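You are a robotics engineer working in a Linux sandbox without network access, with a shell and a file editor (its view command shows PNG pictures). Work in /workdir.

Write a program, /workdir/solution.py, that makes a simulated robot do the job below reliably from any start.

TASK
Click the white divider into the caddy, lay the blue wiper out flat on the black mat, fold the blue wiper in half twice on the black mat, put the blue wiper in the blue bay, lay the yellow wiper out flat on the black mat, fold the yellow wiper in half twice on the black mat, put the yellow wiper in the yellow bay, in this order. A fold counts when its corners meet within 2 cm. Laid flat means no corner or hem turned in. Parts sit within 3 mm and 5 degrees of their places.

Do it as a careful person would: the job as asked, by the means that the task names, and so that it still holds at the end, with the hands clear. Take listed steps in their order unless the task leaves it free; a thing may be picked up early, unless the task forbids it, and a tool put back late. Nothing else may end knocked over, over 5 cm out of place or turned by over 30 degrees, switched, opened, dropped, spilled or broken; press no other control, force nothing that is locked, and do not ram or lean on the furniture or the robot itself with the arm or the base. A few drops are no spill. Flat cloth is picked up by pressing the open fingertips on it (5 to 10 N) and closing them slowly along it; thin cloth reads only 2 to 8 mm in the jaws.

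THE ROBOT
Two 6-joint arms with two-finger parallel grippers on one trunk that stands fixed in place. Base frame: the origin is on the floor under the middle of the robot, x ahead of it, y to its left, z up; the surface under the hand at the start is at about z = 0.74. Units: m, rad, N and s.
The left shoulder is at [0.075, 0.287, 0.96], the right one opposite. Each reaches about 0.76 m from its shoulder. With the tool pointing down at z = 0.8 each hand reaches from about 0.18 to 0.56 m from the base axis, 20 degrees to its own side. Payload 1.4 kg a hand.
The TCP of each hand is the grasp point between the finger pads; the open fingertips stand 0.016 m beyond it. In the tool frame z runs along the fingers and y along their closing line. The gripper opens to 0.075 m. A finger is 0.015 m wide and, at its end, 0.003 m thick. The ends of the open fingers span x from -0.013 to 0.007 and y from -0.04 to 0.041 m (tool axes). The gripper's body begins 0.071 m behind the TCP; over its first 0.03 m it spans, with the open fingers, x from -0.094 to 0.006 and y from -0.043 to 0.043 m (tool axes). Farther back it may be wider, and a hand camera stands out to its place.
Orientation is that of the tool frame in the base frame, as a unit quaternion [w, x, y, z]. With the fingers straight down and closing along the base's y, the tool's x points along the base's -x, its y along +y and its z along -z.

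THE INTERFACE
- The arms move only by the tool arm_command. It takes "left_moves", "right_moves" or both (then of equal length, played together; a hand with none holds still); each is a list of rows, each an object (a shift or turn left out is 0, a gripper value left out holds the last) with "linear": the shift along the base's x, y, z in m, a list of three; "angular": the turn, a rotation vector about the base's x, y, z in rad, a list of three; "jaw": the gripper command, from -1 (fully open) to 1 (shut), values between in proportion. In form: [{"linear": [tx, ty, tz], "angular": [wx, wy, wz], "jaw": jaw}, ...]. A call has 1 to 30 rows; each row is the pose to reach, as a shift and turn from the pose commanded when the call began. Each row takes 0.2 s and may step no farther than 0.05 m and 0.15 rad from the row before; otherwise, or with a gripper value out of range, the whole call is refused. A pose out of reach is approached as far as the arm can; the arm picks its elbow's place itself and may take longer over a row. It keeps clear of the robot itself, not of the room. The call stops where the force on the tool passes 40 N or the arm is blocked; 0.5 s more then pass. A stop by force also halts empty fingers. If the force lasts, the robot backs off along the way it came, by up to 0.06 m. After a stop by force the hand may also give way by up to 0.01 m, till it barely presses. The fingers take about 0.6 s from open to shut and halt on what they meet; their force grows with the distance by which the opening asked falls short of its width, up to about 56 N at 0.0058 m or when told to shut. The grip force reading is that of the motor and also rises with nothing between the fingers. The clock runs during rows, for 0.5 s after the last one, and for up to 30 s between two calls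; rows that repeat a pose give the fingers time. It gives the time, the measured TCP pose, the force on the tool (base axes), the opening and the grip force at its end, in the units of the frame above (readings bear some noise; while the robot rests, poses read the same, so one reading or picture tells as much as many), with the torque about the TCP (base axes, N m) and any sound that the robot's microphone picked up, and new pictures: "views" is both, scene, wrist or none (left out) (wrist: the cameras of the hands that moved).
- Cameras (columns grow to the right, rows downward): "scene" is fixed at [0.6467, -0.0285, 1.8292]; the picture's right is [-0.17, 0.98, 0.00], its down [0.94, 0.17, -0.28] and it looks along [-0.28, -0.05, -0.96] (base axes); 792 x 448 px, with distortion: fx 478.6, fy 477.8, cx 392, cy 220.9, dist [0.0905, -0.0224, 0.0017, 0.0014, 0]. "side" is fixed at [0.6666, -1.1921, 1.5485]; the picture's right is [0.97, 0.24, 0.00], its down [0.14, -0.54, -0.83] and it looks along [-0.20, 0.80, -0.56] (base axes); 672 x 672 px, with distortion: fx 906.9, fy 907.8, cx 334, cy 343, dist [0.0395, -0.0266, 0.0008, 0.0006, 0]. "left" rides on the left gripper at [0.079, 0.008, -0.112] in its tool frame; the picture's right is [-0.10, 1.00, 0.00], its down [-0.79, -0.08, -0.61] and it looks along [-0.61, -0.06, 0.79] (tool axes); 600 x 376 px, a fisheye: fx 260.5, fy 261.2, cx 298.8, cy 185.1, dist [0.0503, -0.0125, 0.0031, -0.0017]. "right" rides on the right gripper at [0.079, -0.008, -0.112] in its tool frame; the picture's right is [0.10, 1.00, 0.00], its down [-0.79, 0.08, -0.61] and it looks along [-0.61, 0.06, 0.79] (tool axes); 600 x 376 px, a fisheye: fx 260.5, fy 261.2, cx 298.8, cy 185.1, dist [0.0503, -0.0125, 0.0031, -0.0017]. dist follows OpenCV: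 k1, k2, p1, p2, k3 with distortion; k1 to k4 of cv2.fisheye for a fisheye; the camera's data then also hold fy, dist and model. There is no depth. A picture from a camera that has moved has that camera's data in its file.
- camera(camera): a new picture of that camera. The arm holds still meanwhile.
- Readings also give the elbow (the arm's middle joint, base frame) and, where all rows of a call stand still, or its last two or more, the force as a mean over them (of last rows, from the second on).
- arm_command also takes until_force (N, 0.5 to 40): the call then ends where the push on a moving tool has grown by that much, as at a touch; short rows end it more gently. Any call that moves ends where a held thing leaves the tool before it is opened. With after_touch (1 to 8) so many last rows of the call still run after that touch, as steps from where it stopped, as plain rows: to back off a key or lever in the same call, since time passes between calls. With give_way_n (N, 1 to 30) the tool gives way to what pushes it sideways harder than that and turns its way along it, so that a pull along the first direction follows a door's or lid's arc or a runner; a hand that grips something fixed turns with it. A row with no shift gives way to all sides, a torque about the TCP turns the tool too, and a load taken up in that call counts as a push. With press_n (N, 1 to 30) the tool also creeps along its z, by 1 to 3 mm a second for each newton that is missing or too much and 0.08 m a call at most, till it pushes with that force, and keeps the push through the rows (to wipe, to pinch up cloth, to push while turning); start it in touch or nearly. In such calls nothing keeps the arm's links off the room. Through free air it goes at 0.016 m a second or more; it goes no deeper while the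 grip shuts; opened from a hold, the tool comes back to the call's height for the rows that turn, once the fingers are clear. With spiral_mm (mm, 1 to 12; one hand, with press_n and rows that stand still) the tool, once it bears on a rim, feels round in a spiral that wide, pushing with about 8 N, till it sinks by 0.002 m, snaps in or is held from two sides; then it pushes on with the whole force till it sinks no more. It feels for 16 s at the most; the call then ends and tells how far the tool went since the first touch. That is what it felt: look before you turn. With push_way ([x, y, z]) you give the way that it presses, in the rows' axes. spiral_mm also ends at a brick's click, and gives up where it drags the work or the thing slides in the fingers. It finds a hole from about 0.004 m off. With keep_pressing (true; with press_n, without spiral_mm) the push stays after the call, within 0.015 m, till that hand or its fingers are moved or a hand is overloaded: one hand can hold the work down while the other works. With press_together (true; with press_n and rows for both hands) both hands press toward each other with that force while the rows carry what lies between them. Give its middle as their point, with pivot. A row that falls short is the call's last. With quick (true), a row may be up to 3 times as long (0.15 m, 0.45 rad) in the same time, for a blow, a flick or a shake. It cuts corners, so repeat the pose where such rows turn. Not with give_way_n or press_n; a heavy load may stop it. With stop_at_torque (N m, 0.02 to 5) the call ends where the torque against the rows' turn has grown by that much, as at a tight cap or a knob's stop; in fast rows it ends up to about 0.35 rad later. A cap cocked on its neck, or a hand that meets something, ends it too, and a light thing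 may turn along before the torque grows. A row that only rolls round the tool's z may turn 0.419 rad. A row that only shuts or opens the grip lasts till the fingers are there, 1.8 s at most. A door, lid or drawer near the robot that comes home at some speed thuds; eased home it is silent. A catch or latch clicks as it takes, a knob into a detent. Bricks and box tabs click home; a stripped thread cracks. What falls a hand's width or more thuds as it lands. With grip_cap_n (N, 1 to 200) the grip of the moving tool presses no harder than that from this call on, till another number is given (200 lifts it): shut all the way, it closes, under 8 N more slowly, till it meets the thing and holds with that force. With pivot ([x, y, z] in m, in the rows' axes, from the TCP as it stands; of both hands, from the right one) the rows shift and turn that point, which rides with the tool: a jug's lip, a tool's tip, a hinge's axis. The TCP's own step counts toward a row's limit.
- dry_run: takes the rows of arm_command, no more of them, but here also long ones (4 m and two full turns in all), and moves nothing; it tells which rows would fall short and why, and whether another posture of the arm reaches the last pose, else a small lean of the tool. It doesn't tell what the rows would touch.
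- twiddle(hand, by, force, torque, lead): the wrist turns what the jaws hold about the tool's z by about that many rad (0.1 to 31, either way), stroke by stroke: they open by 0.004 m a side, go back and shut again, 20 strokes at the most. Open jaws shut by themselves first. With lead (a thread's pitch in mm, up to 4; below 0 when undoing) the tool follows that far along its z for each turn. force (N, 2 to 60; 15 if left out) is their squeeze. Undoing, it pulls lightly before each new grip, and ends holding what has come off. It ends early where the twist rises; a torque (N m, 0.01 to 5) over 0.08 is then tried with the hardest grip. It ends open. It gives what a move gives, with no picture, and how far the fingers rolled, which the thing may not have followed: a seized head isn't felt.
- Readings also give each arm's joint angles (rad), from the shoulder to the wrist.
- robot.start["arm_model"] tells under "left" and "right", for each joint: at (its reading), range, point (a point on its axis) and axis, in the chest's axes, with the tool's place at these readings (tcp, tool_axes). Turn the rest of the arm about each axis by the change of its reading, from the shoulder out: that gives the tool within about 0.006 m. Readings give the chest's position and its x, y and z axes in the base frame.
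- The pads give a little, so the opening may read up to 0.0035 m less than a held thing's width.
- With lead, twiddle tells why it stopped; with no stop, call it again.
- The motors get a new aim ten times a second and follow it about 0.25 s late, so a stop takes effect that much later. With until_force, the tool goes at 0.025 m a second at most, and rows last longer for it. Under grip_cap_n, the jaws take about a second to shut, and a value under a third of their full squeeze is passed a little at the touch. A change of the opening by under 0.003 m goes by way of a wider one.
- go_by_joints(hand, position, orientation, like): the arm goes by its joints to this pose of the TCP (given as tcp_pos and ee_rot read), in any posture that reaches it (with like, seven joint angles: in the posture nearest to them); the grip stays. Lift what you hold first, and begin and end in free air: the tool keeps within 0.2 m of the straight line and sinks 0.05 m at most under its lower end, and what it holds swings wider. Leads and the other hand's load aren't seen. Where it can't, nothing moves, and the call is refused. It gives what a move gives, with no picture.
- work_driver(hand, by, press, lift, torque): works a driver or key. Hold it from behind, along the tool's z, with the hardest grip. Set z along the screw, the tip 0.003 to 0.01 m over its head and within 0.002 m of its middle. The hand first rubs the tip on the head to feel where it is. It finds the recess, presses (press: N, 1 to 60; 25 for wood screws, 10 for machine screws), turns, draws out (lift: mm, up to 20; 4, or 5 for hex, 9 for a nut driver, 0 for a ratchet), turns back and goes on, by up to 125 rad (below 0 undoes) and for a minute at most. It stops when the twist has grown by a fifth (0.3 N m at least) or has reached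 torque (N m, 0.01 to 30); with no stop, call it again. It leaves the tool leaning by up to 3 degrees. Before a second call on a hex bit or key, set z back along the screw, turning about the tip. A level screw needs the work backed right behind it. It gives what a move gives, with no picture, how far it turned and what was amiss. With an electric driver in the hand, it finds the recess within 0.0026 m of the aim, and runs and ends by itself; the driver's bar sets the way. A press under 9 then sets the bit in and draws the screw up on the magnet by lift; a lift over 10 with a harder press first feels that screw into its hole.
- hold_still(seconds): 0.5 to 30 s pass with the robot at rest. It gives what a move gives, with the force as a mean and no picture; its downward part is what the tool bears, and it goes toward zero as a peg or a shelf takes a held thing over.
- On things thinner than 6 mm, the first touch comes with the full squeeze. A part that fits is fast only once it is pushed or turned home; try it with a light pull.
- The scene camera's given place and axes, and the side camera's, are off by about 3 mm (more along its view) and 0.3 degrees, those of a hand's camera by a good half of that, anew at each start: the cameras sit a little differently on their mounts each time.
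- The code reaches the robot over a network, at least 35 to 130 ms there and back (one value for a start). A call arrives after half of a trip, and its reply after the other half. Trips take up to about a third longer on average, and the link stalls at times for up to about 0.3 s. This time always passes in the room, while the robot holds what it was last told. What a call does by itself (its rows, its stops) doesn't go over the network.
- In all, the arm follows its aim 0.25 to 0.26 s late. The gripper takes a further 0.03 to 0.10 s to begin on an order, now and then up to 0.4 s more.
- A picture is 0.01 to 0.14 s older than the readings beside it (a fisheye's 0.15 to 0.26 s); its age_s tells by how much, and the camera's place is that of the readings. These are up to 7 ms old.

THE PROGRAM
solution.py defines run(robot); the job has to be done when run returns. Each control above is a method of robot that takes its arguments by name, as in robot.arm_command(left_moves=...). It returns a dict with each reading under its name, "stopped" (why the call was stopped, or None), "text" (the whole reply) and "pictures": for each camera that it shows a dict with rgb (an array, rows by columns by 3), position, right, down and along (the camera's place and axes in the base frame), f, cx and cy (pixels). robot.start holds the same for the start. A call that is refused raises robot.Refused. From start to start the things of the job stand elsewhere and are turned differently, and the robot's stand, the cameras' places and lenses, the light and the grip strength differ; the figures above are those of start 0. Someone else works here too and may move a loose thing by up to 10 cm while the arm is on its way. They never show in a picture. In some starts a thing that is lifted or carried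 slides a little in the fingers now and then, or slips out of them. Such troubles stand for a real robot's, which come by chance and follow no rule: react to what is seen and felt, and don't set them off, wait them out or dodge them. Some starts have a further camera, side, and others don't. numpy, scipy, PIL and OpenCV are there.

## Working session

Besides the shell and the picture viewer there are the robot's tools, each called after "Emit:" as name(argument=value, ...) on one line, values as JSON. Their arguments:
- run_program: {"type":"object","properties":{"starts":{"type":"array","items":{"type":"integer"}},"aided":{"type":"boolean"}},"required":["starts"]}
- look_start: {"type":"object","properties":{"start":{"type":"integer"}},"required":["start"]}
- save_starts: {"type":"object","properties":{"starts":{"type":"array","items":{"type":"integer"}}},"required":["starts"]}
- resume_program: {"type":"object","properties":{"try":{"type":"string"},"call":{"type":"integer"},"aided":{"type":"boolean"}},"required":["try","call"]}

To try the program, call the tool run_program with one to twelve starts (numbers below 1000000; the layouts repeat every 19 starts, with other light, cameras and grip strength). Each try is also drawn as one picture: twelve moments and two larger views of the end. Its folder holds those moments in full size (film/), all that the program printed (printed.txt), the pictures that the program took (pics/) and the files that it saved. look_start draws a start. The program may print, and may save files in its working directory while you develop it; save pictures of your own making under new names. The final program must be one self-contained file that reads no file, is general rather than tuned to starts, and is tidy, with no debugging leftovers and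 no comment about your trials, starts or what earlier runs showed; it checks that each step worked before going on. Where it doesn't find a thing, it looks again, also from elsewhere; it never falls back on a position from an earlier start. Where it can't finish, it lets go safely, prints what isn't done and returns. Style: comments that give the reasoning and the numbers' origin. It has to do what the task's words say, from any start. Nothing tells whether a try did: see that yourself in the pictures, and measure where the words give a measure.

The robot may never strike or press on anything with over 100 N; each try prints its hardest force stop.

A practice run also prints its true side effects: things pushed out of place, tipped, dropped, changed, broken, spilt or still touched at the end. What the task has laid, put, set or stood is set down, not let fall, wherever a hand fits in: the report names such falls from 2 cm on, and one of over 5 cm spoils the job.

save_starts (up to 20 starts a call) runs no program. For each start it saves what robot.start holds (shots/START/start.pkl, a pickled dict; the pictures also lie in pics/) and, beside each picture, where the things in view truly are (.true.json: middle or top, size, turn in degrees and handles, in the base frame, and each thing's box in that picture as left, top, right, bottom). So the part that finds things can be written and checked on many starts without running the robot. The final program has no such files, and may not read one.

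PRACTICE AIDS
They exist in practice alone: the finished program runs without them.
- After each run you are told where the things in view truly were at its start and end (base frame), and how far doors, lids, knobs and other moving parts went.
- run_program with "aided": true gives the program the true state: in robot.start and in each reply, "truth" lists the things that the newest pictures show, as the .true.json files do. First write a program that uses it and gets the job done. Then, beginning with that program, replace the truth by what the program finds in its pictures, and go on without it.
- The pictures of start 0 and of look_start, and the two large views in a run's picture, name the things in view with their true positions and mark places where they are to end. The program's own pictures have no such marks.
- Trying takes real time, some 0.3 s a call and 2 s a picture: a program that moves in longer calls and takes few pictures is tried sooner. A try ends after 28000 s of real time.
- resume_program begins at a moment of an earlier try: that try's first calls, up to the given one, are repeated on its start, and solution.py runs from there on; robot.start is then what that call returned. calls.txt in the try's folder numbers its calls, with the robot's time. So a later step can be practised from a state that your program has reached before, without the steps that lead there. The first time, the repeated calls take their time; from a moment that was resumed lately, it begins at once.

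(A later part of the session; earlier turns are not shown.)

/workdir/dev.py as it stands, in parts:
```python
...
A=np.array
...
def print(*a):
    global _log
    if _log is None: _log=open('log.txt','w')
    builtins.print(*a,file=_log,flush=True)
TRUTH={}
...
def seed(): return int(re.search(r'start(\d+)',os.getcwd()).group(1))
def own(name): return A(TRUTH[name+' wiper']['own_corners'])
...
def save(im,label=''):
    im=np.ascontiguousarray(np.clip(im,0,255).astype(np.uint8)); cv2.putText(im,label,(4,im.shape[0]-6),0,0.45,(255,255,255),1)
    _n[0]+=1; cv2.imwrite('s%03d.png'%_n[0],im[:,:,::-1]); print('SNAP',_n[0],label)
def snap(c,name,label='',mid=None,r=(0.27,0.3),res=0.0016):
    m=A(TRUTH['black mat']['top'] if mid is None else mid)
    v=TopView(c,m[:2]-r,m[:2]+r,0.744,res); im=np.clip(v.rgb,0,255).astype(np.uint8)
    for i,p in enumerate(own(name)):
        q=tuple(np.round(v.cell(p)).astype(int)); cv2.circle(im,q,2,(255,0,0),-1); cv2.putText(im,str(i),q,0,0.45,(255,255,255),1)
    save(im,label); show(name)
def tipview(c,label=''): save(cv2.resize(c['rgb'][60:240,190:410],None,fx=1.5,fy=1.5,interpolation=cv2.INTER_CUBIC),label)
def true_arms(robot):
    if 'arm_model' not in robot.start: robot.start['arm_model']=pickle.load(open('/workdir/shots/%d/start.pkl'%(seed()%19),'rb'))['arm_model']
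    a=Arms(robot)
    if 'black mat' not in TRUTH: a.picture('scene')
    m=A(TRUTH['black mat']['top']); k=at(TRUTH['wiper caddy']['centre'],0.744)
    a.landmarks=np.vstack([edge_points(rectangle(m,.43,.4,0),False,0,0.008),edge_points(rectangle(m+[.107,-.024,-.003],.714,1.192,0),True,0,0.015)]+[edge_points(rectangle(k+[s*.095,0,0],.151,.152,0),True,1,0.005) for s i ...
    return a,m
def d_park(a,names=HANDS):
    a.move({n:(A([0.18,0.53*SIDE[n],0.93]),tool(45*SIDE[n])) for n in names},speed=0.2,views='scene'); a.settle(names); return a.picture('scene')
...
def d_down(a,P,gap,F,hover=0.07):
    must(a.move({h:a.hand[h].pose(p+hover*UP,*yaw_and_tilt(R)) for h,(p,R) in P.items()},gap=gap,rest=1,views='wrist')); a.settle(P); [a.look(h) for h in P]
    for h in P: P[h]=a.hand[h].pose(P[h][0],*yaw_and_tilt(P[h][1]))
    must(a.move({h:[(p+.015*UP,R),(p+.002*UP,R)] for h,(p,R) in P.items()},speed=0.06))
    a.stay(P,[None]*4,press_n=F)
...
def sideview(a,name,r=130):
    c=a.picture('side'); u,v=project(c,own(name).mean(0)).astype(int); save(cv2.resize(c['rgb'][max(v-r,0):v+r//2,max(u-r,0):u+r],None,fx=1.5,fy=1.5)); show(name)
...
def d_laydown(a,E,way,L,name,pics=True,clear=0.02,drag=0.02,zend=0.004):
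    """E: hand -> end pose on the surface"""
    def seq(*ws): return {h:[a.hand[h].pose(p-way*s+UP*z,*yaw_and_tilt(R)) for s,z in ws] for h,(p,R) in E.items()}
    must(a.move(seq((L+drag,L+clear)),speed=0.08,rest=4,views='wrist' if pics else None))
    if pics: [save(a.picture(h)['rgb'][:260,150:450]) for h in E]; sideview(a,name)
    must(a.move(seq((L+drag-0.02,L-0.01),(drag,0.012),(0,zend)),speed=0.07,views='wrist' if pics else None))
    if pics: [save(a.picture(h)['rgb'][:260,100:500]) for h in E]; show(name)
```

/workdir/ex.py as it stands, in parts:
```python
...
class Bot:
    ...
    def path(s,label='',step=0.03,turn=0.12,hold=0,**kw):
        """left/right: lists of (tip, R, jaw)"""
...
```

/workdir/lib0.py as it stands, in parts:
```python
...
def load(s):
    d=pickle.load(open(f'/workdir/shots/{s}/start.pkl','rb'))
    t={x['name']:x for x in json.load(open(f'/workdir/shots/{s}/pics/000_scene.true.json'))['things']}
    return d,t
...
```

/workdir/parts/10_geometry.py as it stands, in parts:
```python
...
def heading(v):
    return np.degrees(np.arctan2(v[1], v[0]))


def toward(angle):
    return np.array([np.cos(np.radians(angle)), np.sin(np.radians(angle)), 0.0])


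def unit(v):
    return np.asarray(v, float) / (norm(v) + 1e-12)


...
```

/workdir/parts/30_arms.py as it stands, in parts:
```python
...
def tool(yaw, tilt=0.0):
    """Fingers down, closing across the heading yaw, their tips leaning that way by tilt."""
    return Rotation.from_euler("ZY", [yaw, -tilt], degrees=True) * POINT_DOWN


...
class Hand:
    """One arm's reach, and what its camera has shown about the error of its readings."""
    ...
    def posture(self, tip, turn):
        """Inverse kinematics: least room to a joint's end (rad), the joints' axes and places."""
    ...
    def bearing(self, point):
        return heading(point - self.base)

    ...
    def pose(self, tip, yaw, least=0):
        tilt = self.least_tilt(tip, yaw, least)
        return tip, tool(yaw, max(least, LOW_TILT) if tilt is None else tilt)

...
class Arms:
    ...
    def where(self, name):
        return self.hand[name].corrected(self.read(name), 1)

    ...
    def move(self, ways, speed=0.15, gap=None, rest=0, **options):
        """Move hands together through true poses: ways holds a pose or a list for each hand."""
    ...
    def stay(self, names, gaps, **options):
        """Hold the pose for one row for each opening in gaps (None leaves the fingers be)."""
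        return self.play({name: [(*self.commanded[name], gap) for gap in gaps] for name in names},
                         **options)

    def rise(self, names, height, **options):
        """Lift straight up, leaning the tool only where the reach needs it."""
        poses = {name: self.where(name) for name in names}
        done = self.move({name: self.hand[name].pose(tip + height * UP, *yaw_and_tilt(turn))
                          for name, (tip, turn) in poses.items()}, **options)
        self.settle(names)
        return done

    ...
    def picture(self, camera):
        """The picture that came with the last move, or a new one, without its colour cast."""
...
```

```bash
/workdir/lg 020 360
```

```text
13:32:26
TEST 25 0.0251 0.0245 1.6 1.1 [0.745 0.744 0.744 0.747]
TEST 12 0.0118 0.0121 1.0 2.1 [0.745 0.744 0.744 0.746]
TEST 3 0.0029 0.003 6.5 4.4 [0.744 0.744 0.744 0.747]
TEST up 0.0028 0.003 5.9 3.9 [0.763 0.762 0.768 0.764]
TEST slack 0.0028 0.003 5.7 3.7 [0.771 0.769 0.769 0.765]
TEST taut 0.0028 0.003 5.6 3.0 [0.765 0.766 0.769 0.766]
TEST back 0.0028 0.003 5.9 3.9 [0.767 0.766 0.769 0.766]
      >> left hand out of reach, approached as far as the arm can: row 1 (row 1: joint 4 at its end (1 is at the shoulder); short by 0.008 m and 0.0 rad)
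TEST shake 0.0028 0.003 5.9 3.4 [0.837 0.837 0.85  0.846]
   TRUTH blue [[0.491, 0.021, 0.744], [0.484, -0.261, 0.744], [0.486, -0.265, 0.749], [0.493, 0.017, 0.745]] 0.5 0.753
62 168.8 s arm_command
```

View /workdir/tmp/a.png

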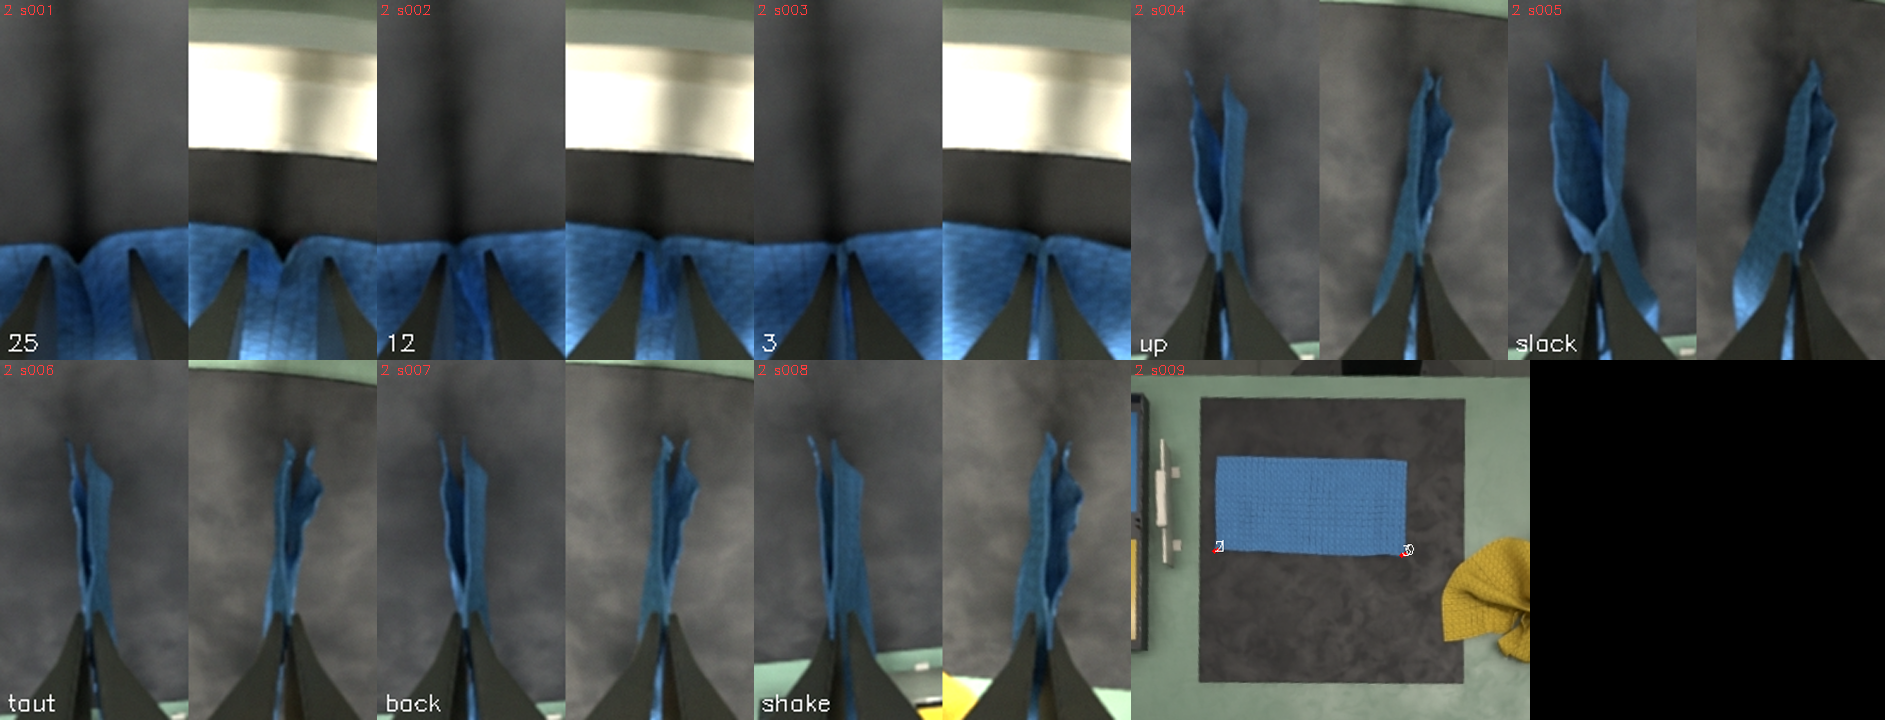

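```bash
cd /workdir; cat >> dev.py <<'E'
def spread(name,l=''):
    C=own(name); print('TEST',l,'spread %.0f'%(max(norm((p-q)[:2]) for p in C for q in C)*1e3),((C-C[0])*1e3).round().astype(int).tolist(),'top',TRUTH[name+' wiper']['top_z'])
def d_fold2(a,name,back=0.07,gap=0.07,F=8,hold=0.008,way=-1,zend=0.006,h='right',tilt=0,roll=0,drag=0.02):
    C=own(name); C=C[np.argsort(C[:,1])]; r,l=C[:2].mean(0),C[2:].mean(0); v=unit(at(l-r,0)); u=np.cross(v,UP); C=own(name)
    sg=np.sign(((l+r)/2-A(TRUTH[name+' wiper']['centre']))@u)
    p=at((l+r)/2-sg*u*back,0.746); P={h:a.hand[h].pose(p,heading(u),tilt)}
    d_down(a,P,gap,F); a.stay(P,[gap*2/3,gap/3,hold,hold],press_n=F,views='wrist'); save(a.picture(h)['rgb'][:260,150:450],'%g %g %.1f'%(back,F,a.gap(h)*1e3))
    print('TEST',back,gap,F,'gap',a.gap(h),a.reply[h+'_grasp_force'],'moved',((own(name)-C)@v*1e3).round())
    L=0.1425-gap/2+0.005; a.rise(P,L+0.025,speed=0.08)
    e=p+way*v*0.05; d_laydown(a,{h:(e,P[h][1])},way*v,L,name,clear=0.025,zend=zend,drag=drag); spread(name,'laid')
    return e,u,v,P[h][1]
E
cat > solution.py <<'E'
import sys; sys.path.insert(0,'/workdir')
from dev import *
@guard
def run(robot):
    a,m=true_arms(robot); name='blue'; h='right'
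    c=a.picture('scene'); e,u,v,R=d_fold2(a,name)
    a.stay([h],[0.06],views='wrist'); tipview(a.picture(h),'open')
    a.rise([h],0.07,speed=0.08); snap(d_park(a),name); sideview(a,name); spread(name,'free')
    K=A(TRUTH['blue wiper']['corners']); edge=(K@v).min(); p=e+v*(edge-e@v+0.012); gap=0.06
    P={h:(p,R)}; d_down(a,P,gap,5); a.stay(P,[0.03,0.008,0.008],press_n=5,views='wrist'); save(a.picture(h)['rgb'][:260,100:500]); spread(name,'regrip %.1f %.1f'%(a.gap(h)*1e3,a.reply[h+'_grasp_force']))
    a.move({h:[(p+0.02*UP,R),(p+0.11*v+0.13*UP,R)]},speed=0.08)
    d_laydown(a,{h:(p,R)},-v,0.115,name,clear=0.025,zend=0.006); spread(name,'laid')
    a.stay([h],[0.06]); a.rise([h],0.07,speed=0.08); snap(d_park(a),name); sideview(a,name); spread(name,'free')
E
```

```text
(no output)
```

Emit:
resume_program(try="020_start2", call=62, aided=true)

```text
start 2: the program ran to its end; ended at 217 s after 24 calls; force stops 0; side effects: none; picture: runs/021_start2/film.png
truly, at the start (base frame, m): white divider middle [0.424, -0.333, 0.771], turned 2.0 degrees; blue wiper middle [0.321, 0.248, 0.762], its own corners [[0.276, 0.338, 0.741], [0.282, 0.236, 0.741], [0.331, 0.142, 0.741], [0.39, 0.315, 0.743]], 30% lying open; black mat top [0.47, -0.09, 0.743], turned -90.0 degrees; blue bay top [0.356, -0.46, 0.744], turned -90.0 degrees; yellow wiper middle [0.576, 0.195, 0.758], its own corners [[0.566, 0.26, 0.741], [0.625, 0.181, 0.741], [0.621, 0.081, 0.744], [0.458, 0.233, 0.741]], 33% lying open; yellow bay top [0.544, -0.46, 0.744], turned -90.0 degrees; wiper caddy middle [0.45, -0.46, 0.758], turned -90.0 degrees
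truly, at the end (base frame, m): white divider middle [0.424, -0.333, 0.771], turned 2.0 degrees; blue wiper middle [0.412, -0.138, 0.748], its own corners [[0.453, -0.04, 0.744], [0.486, -0.092, 0.75], [0.488, -0.097, 0.744], [0.47, -0.055, 0.744]], 29% lying open; black mat top [0.47, -0.09, 0.743], turned -90.0 degrees; blue bay top [0.356, -0.46, 0.744], turned -90.0 degrees; yellow wiper middle [0.576, 0.195, 0.758], its own corners [[0.566, 0.26, 0.741], [0.625, 0.181, 0.741], [0.621, 0.081, 0.744], [0.458, 0.233, 0.741]], 33% lying open; yellow bay top [0.544, -0.46, 0.744], turned -90.0 degrees; wiper caddy middle [0.45, -0.46, 0.758], turned -90.0 degrees; folded blue t-shirt middle [0.452, 0.801, 0.769], turned -89.0 degrees; folded blue t-shirt middle [0.46, 0.792, 0.749], turned -91.0 degrees
```

```bash
/workdir/lg 021 260 'TEST|>>|Error|Trouble'
```

```text
13:34:32
TEST 0.07 0.07 8 gap 0.0094 11.6 moved [-21.  25.  27. -29.]
      >> stopped in row 3 (right hand): the held thing left the tool; the commanded pose is now the measured one
TEST laid spread 84 [[0, 0, 0], [25, -29, 3], [32, -54, 0], [-41, -12, 3]] top 0.777
TEST free spread 80 [[0, 0, 0], [26, -30, 3], [32, -56, 0], [-31, -6, 2]] top 0.777
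TEST regrip 8.6 7.0 spread 65 [[0, 0, 0], [24, -28, 8], [27, -43, 0], [-30, -11, 2]] top 0.785
      >> stopped in row 4 (right hand): the held thing left the tool; the commanded pose is now the measured one
TEST laid spread 65 [[0, 0, 0], [31, -50, 7], [34, -55, 0], [12, -18, 0]] top 0.794
TEST free spread 67 [[0, 0, 0], [33, -52, 6], [35, -57, 0], [17, -15, 0]] top 0.767
86 217.0 s camera
```

View /workdir/tmp/a.png

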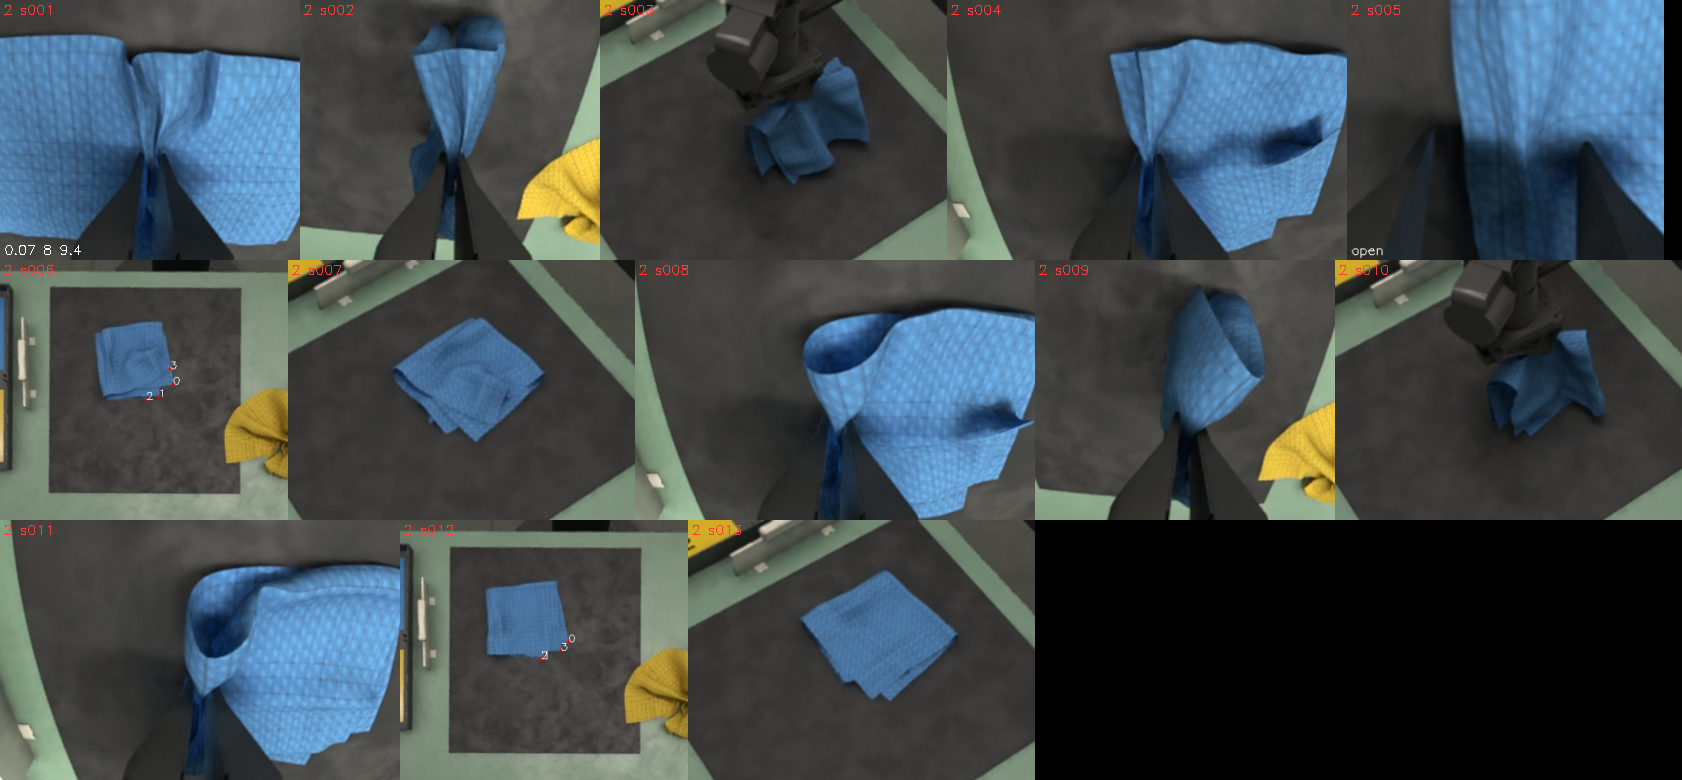

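```bash
cd /workdir; cat > solution.py <<'E'
import sys; sys.path.insert(0,'/workdir')
from dev import *
@guard
def run(robot):
    a,m=true_arms(robot); rng=np.random.default_rng(seed())
    a.move({n:(A([0.36,0.3*SIDE[n],0.86]),tool(0)) for n in HANDS},speed=0.2)
    def rows(h,poses):
        tip,turn=a.commanded[h]
        return [{"linear":(p-R.apply(TIP)-tip+turn.apply(TIP)).tolist(),"angular":(R*turn.inv()).as_rotvec().tolist()} for p,R in poses]
    out=[]; t0=time.time()
    while time.time()-t0<150:
        if rng.random()<0.7:
            mid=A([rng.uniform(0.28,0.58),rng.uniform(-0.2,0.2),0.745 if rng.random()<0.7 else rng.uniform(0.75,1.08)]); phi=rng.uniform(-90,90); d=rng.uniform(0.08,0.3); P={}
            face=rng.random()<0.5
            for h in HANDS:
                p=mid+SIDE[h]*toward(90+phi)*d/2
                P[h]=(p,tool(phi-90*SIDE[h] if face else a.hand[h].bearing(p)+rng.uniform(-110,110),rng.uniform(0,40)))
        else:
            h=HANDS[rng.integers(2)]; p=A([rng.uniform(0.14,0.36),SIDE[h]*rng.uniform(-0.15,0.6),0.745 if rng.random()<0.5 else rng.uniform(0.75,1.1)])
            P={h:(p,tool(a.hand[h].bearing(p)+rng.uniform(-110,110),rng.uniform(-15,45)))}
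        room=min(a.hand[h].posture(*P[h])[0] for h in P)
        if room<0.0: continue
        r=robot.dry_run(**{h+'_moves':rows(h,[P[h]]) for h in P})
        out.append(({h:(p,R.as_quat()) for h,(p,R) in P.items()},room,r['text']))
    pickle.dump(out,open('dry.pkl','wb'))
E
```

```text
(no output)
```

Emit:
run_program(starts=[0,1,2,4], aided=true)

```text
start 0: the program ran to its end; ended at 185 s after 1273 calls; force stops 0; side effects: none; picture: runs/022_start0/film.png
truly, at the start (base frame, m): white divider middle [0.473, -0.329, 0.771], turned -3.0 degrees; blue wiper middle [0.311, 0.233, 0.759], its own corners [[0.251, 0.325, 0.741], [0.273, 0.221, 0.741], [0.31, 0.146, 0.741], [0.39, 0.306, 0.743]], 31% lying open; black mat top [0.47, -0.09, 0.743], turned -90.0 degrees; blue bay top [0.356, -0.46, 0.744], turned -90.0 degrees; yellow wiper middle [0.608, 0.206, 0.757], its own corners [[0.574, 0.253, 0.741], [0.655, 0.202, 0.741], [0.692, 0.13, 0.741], [0.486, 0.208, 0.741]], 33% lying open; yellow bay top [0.544, -0.46, 0.744], turned -90.0 degrees; wiper caddy middle [0.45, -0.46, 0.758], turned -90.0 degrees
truly, at the end (base frame, m): white divider middle [0.473, -0.329, 0.771], turned -3.0 degrees; blue wiper middle [0.311, 0.233, 0.759], its own corners [[0.251, 0.325, 0.741], [0.273, 0.221, 0.741], [0.31, 0.146, 0.741], [0.39, 0.306, 0.743]], 31% lying open; black mat top [0.47, -0.09, 0.743], turned -90.0 degrees; blue bay top [0.356, -0.46, 0.744], turned -90.0 degrees; yellow wiper middle [0.608, 0.206, 0.757], its own corners [[0.574, 0.253, 0.741], [0.655, 0.202, 0.741], [0.692, 0.13, 0.741], [0.486, 0.208, 0.741]], 33% lying open; yellow bay top [0.544, -0.46, 0.744], turned -90.0 degrees; wiper caddy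 middle [0.45, -0.46, 0.758], turned -90.0 degrees

start 1: the program ran to its end; ended at 69 s after 1664 calls; force stops 0; side effects: none; picture: runs/022_start1/film.png
truly, at the start (base frame, m): white divider middle [0.438, -0.227, 0.771], turned 1.0 degrees; blue wiper middle [0.395, 0.321, 0.76], its own corners [[0.341, 0.409, 0.741], [0.361, 0.308, 0.741], [0.394, 0.225, 0.741], [0.461, 0.392, 0.743]], 31% lying open; black mat top [0.52, 0.01, 0.743], turned -90.0 degrees; blue bay top [0.406, -0.36, 0.744], turned -90.0 degrees; yellow wiper middle [0.654, 0.312, 0.756], its own corners [[0.636, 0.361, 0.741], [0.703, 0.306, 0.741], [0.707, 0.198, 0.75], [0.52, 0.35, 0.741]], 36% lying open; yellow bay top [0.594, -0.36, 0.744], turned -90.0 degrees; wiper caddy middle [0.5, -0.36, 0.758], turned -90.0 degrees
truly, at the end (base frame, m): white divider middle [0.438, -0.227, 0.771], turned 1.0 degrees; blue wiper middle [0.395, 0.321, 0.76], its own corners [[0.341, 0.409, 0.741], [0.361, 0.308, 0.741], [0.394, 0.225, 0.741], [0.461, 0.392, 0.743]], 31% lying open; black mat top [0.52, 0.01, 0.743], turned -90.0 degrees; blue bay top [0.406, -0.36, 0.744], turned -90.0 degrees; yellow wiper middle [0.654, 0.312, 0.756], its own corners [[0.636, 0.361, 0.741], [0.703, 0.306, 0.741], [0.707, 0.198, 0.75], [0.52, 0.35, 0.741]], 36% lying open; yellow bay top [0.594, -0.36, 0.744], turned -90.0 degrees; wiper caddy middle [0.5, -0.36, 0.758], turned -90.0 degrees

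start 2: the program ran to its end; ended at 141 s after 1382 calls; force stops 0; side effects: none; picture: runs/022_start2/film.png
truly, at the start (base frame, m): white divider middle [0.424, -0.333, 0.771], turned 2.0 degrees; blue wiper middle [0.321, 0.248, 0.762], its own corners [[0.276, 0.338, 0.741], [0.282, 0.236, 0.741], [0.331, 0.142, 0.741], [0.39, 0.315, 0.743]], 30% lying open; black mat top [0.47, -0.09, 0.743], turned -90.0 degrees; blue bay top [0.356, -0.46, 0.744], turned -90.0 degrees; yellow wiper middle [0.576, 0.195, 0.758], its own corners [[0.566, 0.26, 0.741], [0.625, 0.181, 0.741], [0.621, 0.081, 0.744], [0.458, 0.233, 0.741]], 33% lying open; yellow bay top [0.544, -0.46, 0.744], turned -90.0 degrees; wiper caddy middle [0.45, -0.46, 0.758], turned -90.0 degrees
truly, at the end (base frame, m): white divider middle [0.424, -0.333, 0.771], turned 2.0 degrees; blue wiper middle [0.321, 0.248, 0.762], its own corners [[0.276, 0.338, 0.741], [0.282, 0.236, 0.741], [0.331, 0.142, 0.741], [0.39, 0.315, 0.743]], 30% lying open; black mat top [0.47, -0.09, 0.743], turned -90.0 degrees; blue bay top [0.356, -0.46, 0.744], turned -90.0 degrees; yellow wiper middle [0.576, 0.195, 0.758], its own corners [[0.566, 0.26, 0.741], [0.625, 0.181, 0.741], [0.621, 0.081, 0.744], [0.458, 0.233, 0.741]], 33% lying open; yellow bay top [0.544, -0.46, 0.744], turned -90.0 degrees; wiper caddy middle [0.45, -0.46, 0.758], turned -90.0 degrees

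start 4: the program ran to its end; ended at 74 s after 1676 calls; force stops 0; side effects: none; picture: runs/022_start4/film.png
truly, at the start (base frame, m): white divider middle [0.428, -0.382, 0.771], turned -3.0 degrees; blue wiper middle [0.319, 0.212, 0.76], its own corners [[0.259, 0.302, 0.741], [0.279, 0.21, 0.741], [0.308, 0.121, 0.741], [0.396, 0.278, 0.743]], 29% lying open; black mat top [0.47, -0.14, 0.743], turned -90.0 degrees; blue bay top [0.356, -0.51, 0.744], turned -90.0 degrees; yellow wiper middle [0.588, 0.162, 0.758], its own corners [[0.612, 0.222, 0.743], [0.636, 0.136, 0.741], [0.6, 0.046, 0.745], [0.488, 0.24, 0.741]], 32% lying open; yellow bay top [0.544, -0.51, 0.744], turned -90.0 degrees; wiper caddy middle [0.45, -0.51, 0.758], turned -90.0 degrees
truly, at the end (base frame, m): white divider middle [0.428, -0.382, 0.771], turned -3.0 degrees; blue wiper middle [0.319, 0.212, 0.76], its own corners [[0.259, 0.302, 0.741], [0.279, 0.21, 0.741], [0.308, 0.121, 0.741], [0.396, 0.278, 0.743]], 29% lying open; black mat top [0.47, -0.14, 0.743], turned -90.0 degrees; blue bay top [0.356, -0.51, 0.744], turned -90.0 degrees; yellow wiper middle [0.588, 0.162, 0.758], its own corners [[0.612, 0.222, 0.743], [0.636, 0.136, 0.741], [0.6, 0.046, 0.745], [0.488, 0.24, 0.741]], 32% lying open; yellow bay top [0.544, -0.51, 0.744], turned -90.0 degrees; wiper caddy middle [0.45, -0.51, 0.758], turned -90.0 degrees
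```

```bash
cd /workdir; python3 - <<'E'
import pickle,glob,re,collections
D=sum([pickle.load(open(f,'rb')) for f in glob.glob('runs/022*/dry.pkl')],[])
print(len(D))
c=collections.Counter((len(P),tuple(sorted(set(re.findall(r'row 1: ([^;]*);',t))))) for P,r,t in D)
for k,v in c.most_common(): print(v,k)
for P,r,t in D[:8]: print(round(r,2),t[:400])
E
```

```text
5991
2223 (2, ())
2061 (1, ())
817 (1, ("the arm would meet the robot's body",))
446 (2, ("the arm would meet the robot's body",))
415 (2, ('the arm would meet the other arm',))
20 (2, ('the arm would meet the other arm', "the arm would meet the robot's body"))
4 (1, ('joint 6 at its end (1 is at the shoulder)',))
3 (2, ('joint 6 at its end (1 is at the shoulder)',))
2 (1, ('the arm would meet the other arm',))
0.41 every row is in reach
0.87 every row is in reach
1.14 every row is in reach
0.28 left hand would fall short: row 1 (row 1: the arm would meet the robot's body; short by 0.043 m and 0.209 rad; another posture of the arm reaches the last pose)
0.46 right hand would fall short: row 1 (row 1: the arm would meet the robot's body; short by 0.103 m and 0.314 rad; no clear posture reaches the last pose from here)
0.39 left hand would fall short: row 1 (row 1: the arm would meet the robot's body; short by 0.023 m and 0.262 rad; no clear posture reaches the last pose from here; it does with the tool turned by [-0.279, 0.419, 0.157] rad about the base axes)
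0.38 every row is in reach
0.29 left hand would fall short: row 1 (row 1: the arm would meet the robot's body; short by 0.021 m and 0.122 rad; no clear posture reaches the last pose from here; it does with the tool turned by [-0.052, 0.209, -0.157] rad about the base axes)
```

```bash
cd /workdir; cat > t_col.py <<'E'
from dev import *
from builtins import print
from scipy.optimize import minimize
D=sum([pickle.load(open(f,'rb')) for f in glob.glob('runs/022*/dry.pkl')],[])
st=pickle.load(open('shots/0/start.pkl','rb')); H={h:Hand(h,st) for h in HANDS}
G=A([[0,0,0],[-0.07,0,-0.09],[-0.02,0,-0.09],[0.079,0,-0.112]])
def pts(h,p,q):
    R=Rotation.from_quat(q); _,ax,pl=H[h].posture(p,R)
    return np.vstack([p+R.apply(G-TIP),pl[4],pl[3],mix(pl[3],pl[2],0.25),mix(pl[3],pl[2],0.5)])
two=[(pts('left',*P['left']),pts('right',*P['right']),'other arm' in t) for P,r,t in D if len(P)==2 and 'body' not in t]
d=A([norm(a[:,None]-b[None],axis=2) for a,b,_ in two]); y=A([t for *_,t in two])
def cl(r): return (d-r[:,None]-r[None]).min((1,2))
def loss(c,y): return np.log1p(np.exp(np.clip(np.where(y,c,-c)/0.003,-30,4))).mean()
r0=A([0.015,0.05,0.05,0.03,0.045,0.05,0.04,0.04])
r=minimize(lambda r:loss(cl(r),y),r0,method='Powell',bounds=[(0,0.09)]*8).x; c=cl(r); print(r,len(y),y.sum())
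for m in(0,0.005,0.01,0.015,0.02): print(m,'missed',(y&(c>m)).sum(),'lost',(~y&(c<m)).sum())
one=[(pts(h,*P[h])*[1,SIDE[h],1],'body' in t,'another posture' in t) for P,r,t in D if len(P)==1 for h in P if 'other arm' not in t]
one=[o for o in one if not o[2]]
X=A([o[0] for o in one]); y=A([o[1] for o in one])
def cb(v):
    lo=A([-1,-1,v[1]]);hi=A([v[0],v[3],v[2]]); q=np.maximum(lo-X,X-hi); return (norm(np.maximum(q,0),axis=2)+np.minimum(q.max(2),0)-v[4:]).min(1)
best=None
for z0,z1 in((0.8,0.92),(0.85,0.95),(0.75,1.0)):
    o=minimize(lambda v:loss(cb(np.r_[v,r]),y),[0.14,z0,z1,0.42],method='Nelder-Mead'); print(o.x,o.fun)
    if best is None or o.fun<best.fun: best=o
c=cb(np.r_[best.x,r]); print(len(y),y.sum())
for m in(0,0.005,0.01,0.015,0.02): print(m,'missed',(y&(c>m)).sum(),'lost',(~y&(c<m)).sum())
print(X[y&(c>0.01)][:8,[0,3,5]].reshape(-1,9))
E
python3 t_col.py
```

```text
[0.0079 0.0076 0.0028 0.0001 0.0658 0.008  0.0607 0.0504] 2641 415
0 missed 44 lost 73
0.005 missed 21 lost 111
0.01 missed 13 lost 165
0.015 missed 8 lost 223
0.02 missed 6 lost 279
[0.1944 0.5664 0.867  0.4576] 0.1593078411151622
[0.1944 0.6534 0.867  0.4576] 0.1593079148552563
[0.1943 0.5351 0.867  0.4575] 0.15930825054816672
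2849 784
0 missed 93 lost 63
0.005 missed 65 lost 127
0.01 missed 43 lost 191
0.015 missed 32 lost 265
0.02 missed 24 lost 333
[[0.2303 0.4311 0.758  0.3137 0.3438 0.8228 0.2629 0.4104 1.    ]
 [0.1377 0.2606 0.9306 0.0266 0.1969 0.9792 0.091  0.2271 1.1671]
 [0.1394 0.3842 0.9214 0.039  0.3926 1.0144 0.1402 0.3763 1.1667]
 [0.2235 0.1941 0.78   0.2202 0.3076 0.8567 0.2109 0.2183 1.0241]
 [0.2215 0.1256 0.8078 0.2864 0.2037 0.8999 0.2154 0.1224 1.0539]
 [0.1615 0.2612 0.8994 0.0809 0.1962 0.9891 0.1549 0.2662 1.145 ]
 [0.2476 0.0935 0.783  0.3    0.1621 0.8894 0.2267 0.0685 1.026 ]
 [0.2426 0.2176 0.7581 0.3156 0.3126 0.8246 0.2751 0.2399 1.0001]]
```

```bash
cd /workdir; cat > t_col.py <<'E'
from dev import *
from builtins import print
from scipy.optimize import minimize
D=sum([pickle.load(open(f,'rb')) for f in glob.glob('runs/022*/dry.pkl')],[])
st=pickle.load(open('shots/0/start.pkl','rb')); H={h:Hand(h,st) for h in HANDS}
G=A([[-0.003,0,0.0],[-0.065,0,-0.09],[-0.02,0,-0.09],[0.079,0,-0.112]])
def pts(h,p,q):
    R=Rotation.from_quat(q); _,ax,pl=H[h].posture(p,R)
    return np.vstack([p+R.apply(G-TIP),pl[4],pl[3],mix(pl[3],pl[2],0.25),mix(pl[3],pl[2],0.5)])
two=[(pts('left',*P['left']),pts('right',*P['right']),'other arm' in t) for P,r,t in D if len(P)==2 and 'body' not in t]
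d=A([norm(a[:,None]-b[None],axis=2) for a,b,_ in two]); y2=A([t for *_,t in two])
def smin(x,k=0.003): x=x.reshape(len(x),-1); m=x.min(1); return m-k*np.log(np.exp(-(x-m[:,None])/k).sum(1))
def cl(r,k=0.002): return smin(d-r[:,None]-r[None],k)
def loss(c,y): return np.log1p(np.log1p(np.exp(np.clip(np.where(y,c,-c)/0.003,-30,30)))).mean()
r0=A([0.015,0.04,0.04,0.03,0.05,0.05,0.05,0.05])
r=minimize(lambda r:loss(cl(r),y2)+5*((r-r0)**2).sum(),r0).x; c=cl(r,1e-5); print(r,len(y2),y2.sum())
for m in(0,0.005,0.01,0.015,0.02): print(m,'missed',(y2&(c>m)).sum(),'lost',(~y2&(c<m)).sum())
one=[(pts(h,*P[h])*[1,SIDE[h],1],'body' in t,'another posture' in t) for P,r,t in D if len(P)==1 for h in P if 'other arm' not in t]
one=[o for o in one if not o[2]]
X=A([o[0] for o in one]); y=A([o[1] for o in one])
def cb(v,k=0.002):
    q=X-v[:3]; a=norm(np.maximum(q,0),axis=2)+np.minimum(q.max(2),0)-v[6:]
    q=np.stack([norm(X[...,:2]-[v[5],0.3],axis=2)-v[3],X[...,2]-v[4]],-1); b=norm(np.maximum(q,0),axis=2)+np.minimum(q.max(2),0)-v[6:]
    return smin(np.hstack([a,b]),k)
for z in(1.0,1.2):
  o=minimize(lambda v:loss(cb(v),y)+5*((v[6:]-r)**2).sum(),np.r_[0.17,0.43,0.86,0.06,z,0.06,r]); print(o.x,o.fun)
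  c=cb(o.x,1e-5); print(len(y),y.sum())
  for m in(0,0.005,0.01,0.015,0.02): print(m,'missed',(y&(c>m)).sum(),'lost',(~y&(c<m)).sum())
print(X[y&(c>0.015)][:8,[0,3,5]].reshape(-1,9))
# facing hands: least tilt for a spacing
for phi in(0,-35,55):
  for dd in(0.11,0.16,0.255):
    mid=A([0.43,-0.06,0.745]); out=[]
    for t in range(0,41,5):
        P={h:(mid+SIDE[h]*toward(90+phi)*dd/2,tool(phi-90*SIDE[h],t)) for h in HANDS}
        a,b=[pts(h,P[h][0],P[h][1].as_quat()) for h in HANDS]
        out.append('%d:%.0f/%.2f'%(t,1e3*(norm(a[:,None]-b[None],axis=2)-r[:,None]-r[None]).min(),min(H[h].posture(*P[h])[0] for h in P)))
    print(phi,dd,*out)
E
python3 t_col.py
```

```text
[ 0.015   0.0201  0.0261 -0.0028  0.0652  0.0362  0.0477  0.0434] 2641 415
0 missed 47 lost 76
0.005 missed 26 lost 107
0.01 missed 17 lost 157
0.015 missed 9 lost 214
0.02 missed 7 lost 264
[ 0.1909  0.4551  0.866   0.1038  1.0254  0.0334  0.0086  0.033   0.0351 -0.003   0.0552  0.0382  0.0438  0.0434] 0.049879194203197925
2849 784
0 missed 41 lost 43
0.005 missed 13 lost 92
0.01 missed 6 lost 156
0.015 missed 0 lost 223
0.02 missed 0 lost 296
[ 0.1914  0.4562  0.8664 -0.012   1.1488  0.0399  0.009   0.0325  0.0342 -0.0034  0.0545  0.0362  0.0494  0.0411] 0.05658950896035825
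2849 784
0 missed 43 lost 49
0.005 missed 18 lost 100
0.01 missed 10 lost 171
0.015 missed 2 lost 244
0.02 missed 1 lost 317
[[0.2215 0.3068 0.9127 0.1177 0.3216 1.0037 0.2085 0.3057 1.1564]
 [0.2177 0.2951 0.8269 0.116  0.3172 0.9189 0.2068 0.2947 1.0707]]
0 0.11 0:-103/0.36 5:-71/0.52 10:-38/0.65 15:-5/0.76 20:26/0.87 25:47/0.90 30:68/0.87 35:90/0.85 40:101/0.83
0 0.16 0:-53/0.54 5:-21/0.66 10:12/0.76 15:45/0.86 20:76/0.86 25:97/0.83 30:118/0.80 35:140/0.77 40:151/0.74
0 0.255 0:42/0.67 5:74/0.75 10:107/0.81 15:140/0.77 20:171/0.74 25:192/0.70 30:213/0.66 35:235/0.62 40:246/0.58
-35 0.11 0:-103/0.26 5:-71/0.29 10:-38/0.31 15:-5/0.32 20:26/0.32 25:47/0.31 30:68/0.29 35:90/0.25 40:101/0.19
-35 0.16 0:-53/0.30 5:-21/0.32 10:12/0.32 15:45/0.32 20:76/0.30 25:97/0.27 30:118/0.23 35:140/0.17 40:151/0.08
-35 0.255 0:42/0.32 5:74/0.31 10:107/0.29 15:140/0.26 20:171/0.21 25:192/0.14 30:213/0.04 35:235/-0.16 40:246/-0.30
55 0.11 0:-103/0.08 5:-71/0.04 10:-38/0.00 15:-5/-0.04 20:26/-0.08 25:47/-0.12 30:68/-0.17 35:90/-0.23 40:101/-0.30
55 0.16 0:-53/0.02 5:-21/-0.01 10:12/-0.04 15:45/-0.08 20:76/-0.12 25:97/-0.17 30:118/-0.22 35:140/-0.30 40:151/-0.33
55 0.255 0:42/-0.06 5:74/-0.09 10:107/-0.13 15:133/-0.16 20:152/-0.20 25:176/-0.30 30:202/-0.30 35:228/-0.34 40:246/-0.39
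```

```bash
cd /workdir; cat >> dev.py <<'E'
def d_strip(name):
    """centre, unit along the strip, unit from crease to hems"""
    C=own(name); j=1+np.argmin(norm(C[1:]-C[0],axis=1)); p=(C[0]+C[j])/2; q=(C.sum(0)-C[0]-C[j])/2
    v=unit(at(p-q,0)); u=np.cross(v,UP); u=u*np.sign(((p+q)/2-A(TRUTH[name+' wiper']['centre']))@u)
    return at((p+q)/2-u*0.07,0.746),v,u
def pairs(name,l=''):
    C=own(name); j=1+np.argmin(norm(C[1:]-C[0],axis=1)); k=[i for i in(1,2,3) if i!=j]; print('TEST',l,'pairs',((C[0]-C[j])*1e3).round(),((C[k[0]]-C[k[1]])*1e3).round(),'top',TRUTH[name+' wiper']['top_z'])
def d_turn(a,name,to,ang,F=3):
    c,v,u=d_strip(name); v=v*np.sign(v[1]); R=lambda k:Rotation.from_euler('z',ang*k,degrees=True)
    pos=lambda h,k: mix(c,at(to,0.746),k)+R(k).apply(SIDE[h]*v*0.115)
    yaw={h:a.hand[h].bearing(pos(h,0.5))-ang/2 for h in HANDS}
    P={h:a.hand[h].pose(pos(h,0),yaw[h],10) for h in HANDS}; d_down(a,P,0.03,F)
    dz={h:a.where(h)[0][2]-0.746 for h in HANDS}
    a.move({h:[a.hand[h].pose(pos(h,k)+dz[h]*UP,yaw[h]+ang*k,10) for k in np.arange(1,7)/6] for h in HANDS},speed=0.06,press_n=F); a.rise(HANDS,0.07)
def d_fold2b(a,name,gap=0.05,hold=0.007,F=8,mg=0.014,tilt=26,way=-1,taut=0.004,zend=0.006,drag=0.02):
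    c,v,u=d_strip(name); u=u*np.sign(u[1]); v=v*np.sign(v[0]); C=own(name)
    def see(l): save(np.hstack([a.picture(h)['rgb'][5:235,225:375]*1.5 for h in HANDS]),l); print('TEST',l,a.gap('left'),a.gap('right'),a.reply['left_grasp_force'],a.reply['right_grasp_force'],own(name)[:,2],((own(name)-C)@v*1e3).round())
    P={h:a.hand[h].pose(c+SIDE[h]*u*(0.07-mg),heading(-SIDE[h]*u),tilt) for h in HANDS}
    d_down(a,P,gap,F); a.stay(HANDS,[gap*0.7,0.02],press_n=F,views='wrist'); see('20'); a.stay(HANDS,[hold,hold],press_n=F,views='wrist'); see('shut')
    L=0.1425-gap/2+0.005
    def go(z,d=0,dy=0): return {h:(p+UP*z+d*v+SIDE[h]*u*dy,R) for h,(p,R) in P.items()}
    a.move({h:[go(0.02)[h],go(L+0.025,0,taut)[h]] for h in HANDS},speed=0.08,rest=3,views='wrist'); see('up')
    d_laydown(a,go(0,way*0.05,taut),way*v,L,name,pics=False,clear=0.025,zend=zend,drag=drag); sideview(a,name); spread(name,'laid')
    return go(zend,way*0.05,taut),way*v
E
cat > solution.py <<'E'
import sys; sys.path.insert(0,'/workdir')
from dev import *
@guard
def run(robot):
    a,m=true_arms(robot); name='blue'
    c=a.picture('scene'); pairs(name); d_turn(a,name,A([0.44,-0.07]),-90); snap(d_park(a),name); pairs(name,'turned'); print('TEST call',robot.n)
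    E,w=d_fold2b(a,name)
    a.stay(HANDS,[0.05]); a.rise(HANDS,0.07,speed=0.08); snap(d_park(a),name); sideview(a,name); spread(name,'free')
E
```

```text
(no output)
```

Emit:
resume_program(try="020_start2", call=62, aided=true)

```text
start 2: the program ran to its end; ended at 218 s after 19 calls; force stops 0; side effects: none; picture: runs/023_start2/film.png
truly, at the start (base frame, m): white divider middle [0.424, -0.333, 0.771], turned 2.0 degrees; blue wiper middle [0.321, 0.248, 0.762], its own corners [[0.276, 0.338, 0.741], [0.282, 0.236, 0.741], [0.331, 0.142, 0.741], [0.39, 0.315, 0.743]], 30% lying open; black mat top [0.47, -0.09, 0.743], turned -90.0 degrees; blue bay top [0.356, -0.46, 0.744], turned -90.0 degrees; yellow wiper middle [0.576, 0.195, 0.758], its own corners [[0.566, 0.26, 0.741], [0.625, 0.181, 0.741], [0.621, 0.081, 0.744], [0.458, 0.233, 0.741]], 33% lying open; yellow bay top [0.544, -0.46, 0.744], turned -90.0 degrees; wiper caddy middle [0.45, -0.46, 0.758], turned -90.0 degrees
truly, at the end (base frame, m): white divider middle [0.424, -0.333, 0.771], turned 2.0 degrees; blue wiper middle [0.431, -0.077, 0.746], its own corners [[0.57, -0.146, 0.744], [0.297, -0.147, 0.744], [0.292, -0.147, 0.753], [0.564, -0.149, 0.745]], 50% lying open; black mat top [0.47, -0.09, 0.743], turned -90.0 degrees; blue bay top [0.356, -0.46, 0.744], turned -90.0 degrees; yellow wiper middle [0.576, 0.195, 0.758], its own corners [[0.566, 0.26, 0.741], [0.625, 0.181, 0.741], [0.621, 0.081, 0.744], [0.458, 0.233, 0.741]], 33% lying open; yellow bay top [0.544, -0.46, 0.744], turned -90.0 degrees; wiper caddy middle [0.45, -0.46, 0.758], turned -90.0 degrees; folded blue t-shirt middle [0.452, 0.801, 0.769], turned -89.0 degrees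; folded blue t-shirt middle [0.46, 0.792, 0.749], turned -91.0 degrees
```

```bash
/workdir/lg 023 300 'TEST|>>|Error|Trouble'
```

```text
13:40:02
TEST  pairs [-2.  4. -1.] [-2.  4. -5.] top 0.753
TEST turned pairs [ 4.  3. -2.] [ 2.  2. -6.] top 0.751
TEST call 6
TEST 20 0.0226 0.0194 0.2 2.2 [0.744 0.744 0.751 0.746] [-18.  19.  18. -19.]
      >> stopped in row 1 (right hand): the held thing left the tool; the commanded pose is now the measured one
TEST shut 0.0073 0.0075 0.1 1.7 [0.744 0.744 0.751 0.746] [-17.  21.  20. -20.]
TEST up 0.0073 0.0071 0.0 0.2 [0.744 0.744 0.753 0.746] [-18.  20.  18. -20.]
TEST laid spread 260 [[0, 0, 0], [-256, -8, 0], [-260, -9, 9], [-6, -2, 2]] top 0.767
TEST free spread 278 [[0, 0, 0], [-273, -1, 0], [-278, -1, 9], [-6, -3, 1]] top 0.756
81 218.2 s camera
```

View /workdir/tmp/a.png

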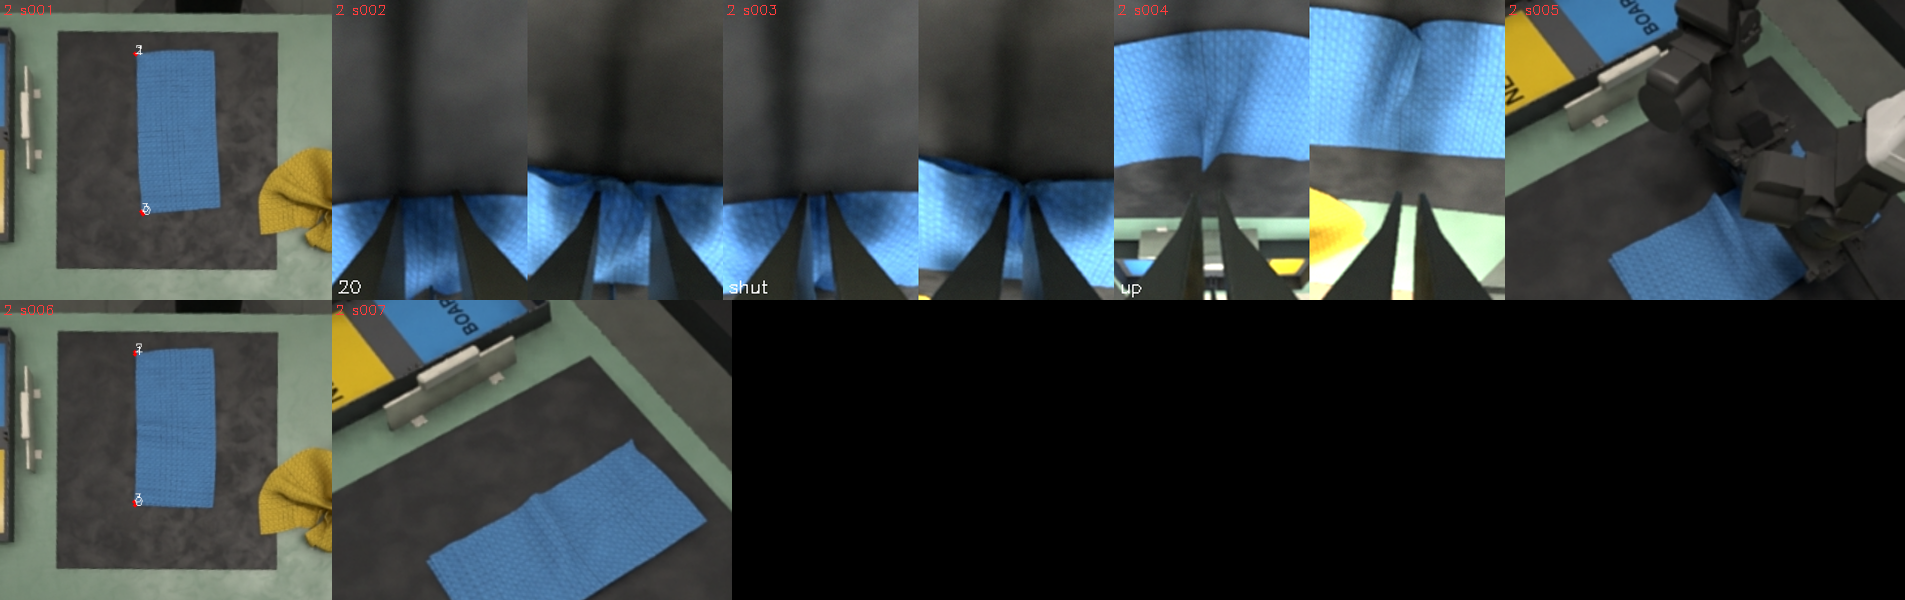

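```bash
cd /workdir; cat > solution.py <<'E'
import sys; sys.path.insert(0,'/workdir')
from dev import *
@guard
def run(robot):
    a,m=true_arms(robot); name='blue'
    c=a.picture('scene')
    E,w=d_fold2b(a,name,hold=0.004)
    a.stay(HANDS,[0.05]); a.rise(HANDS,0.07,speed=0.08); snap(d_park(a),name); sideview(a,name); spread(name,'free')
E
```

```text
(no output)
```

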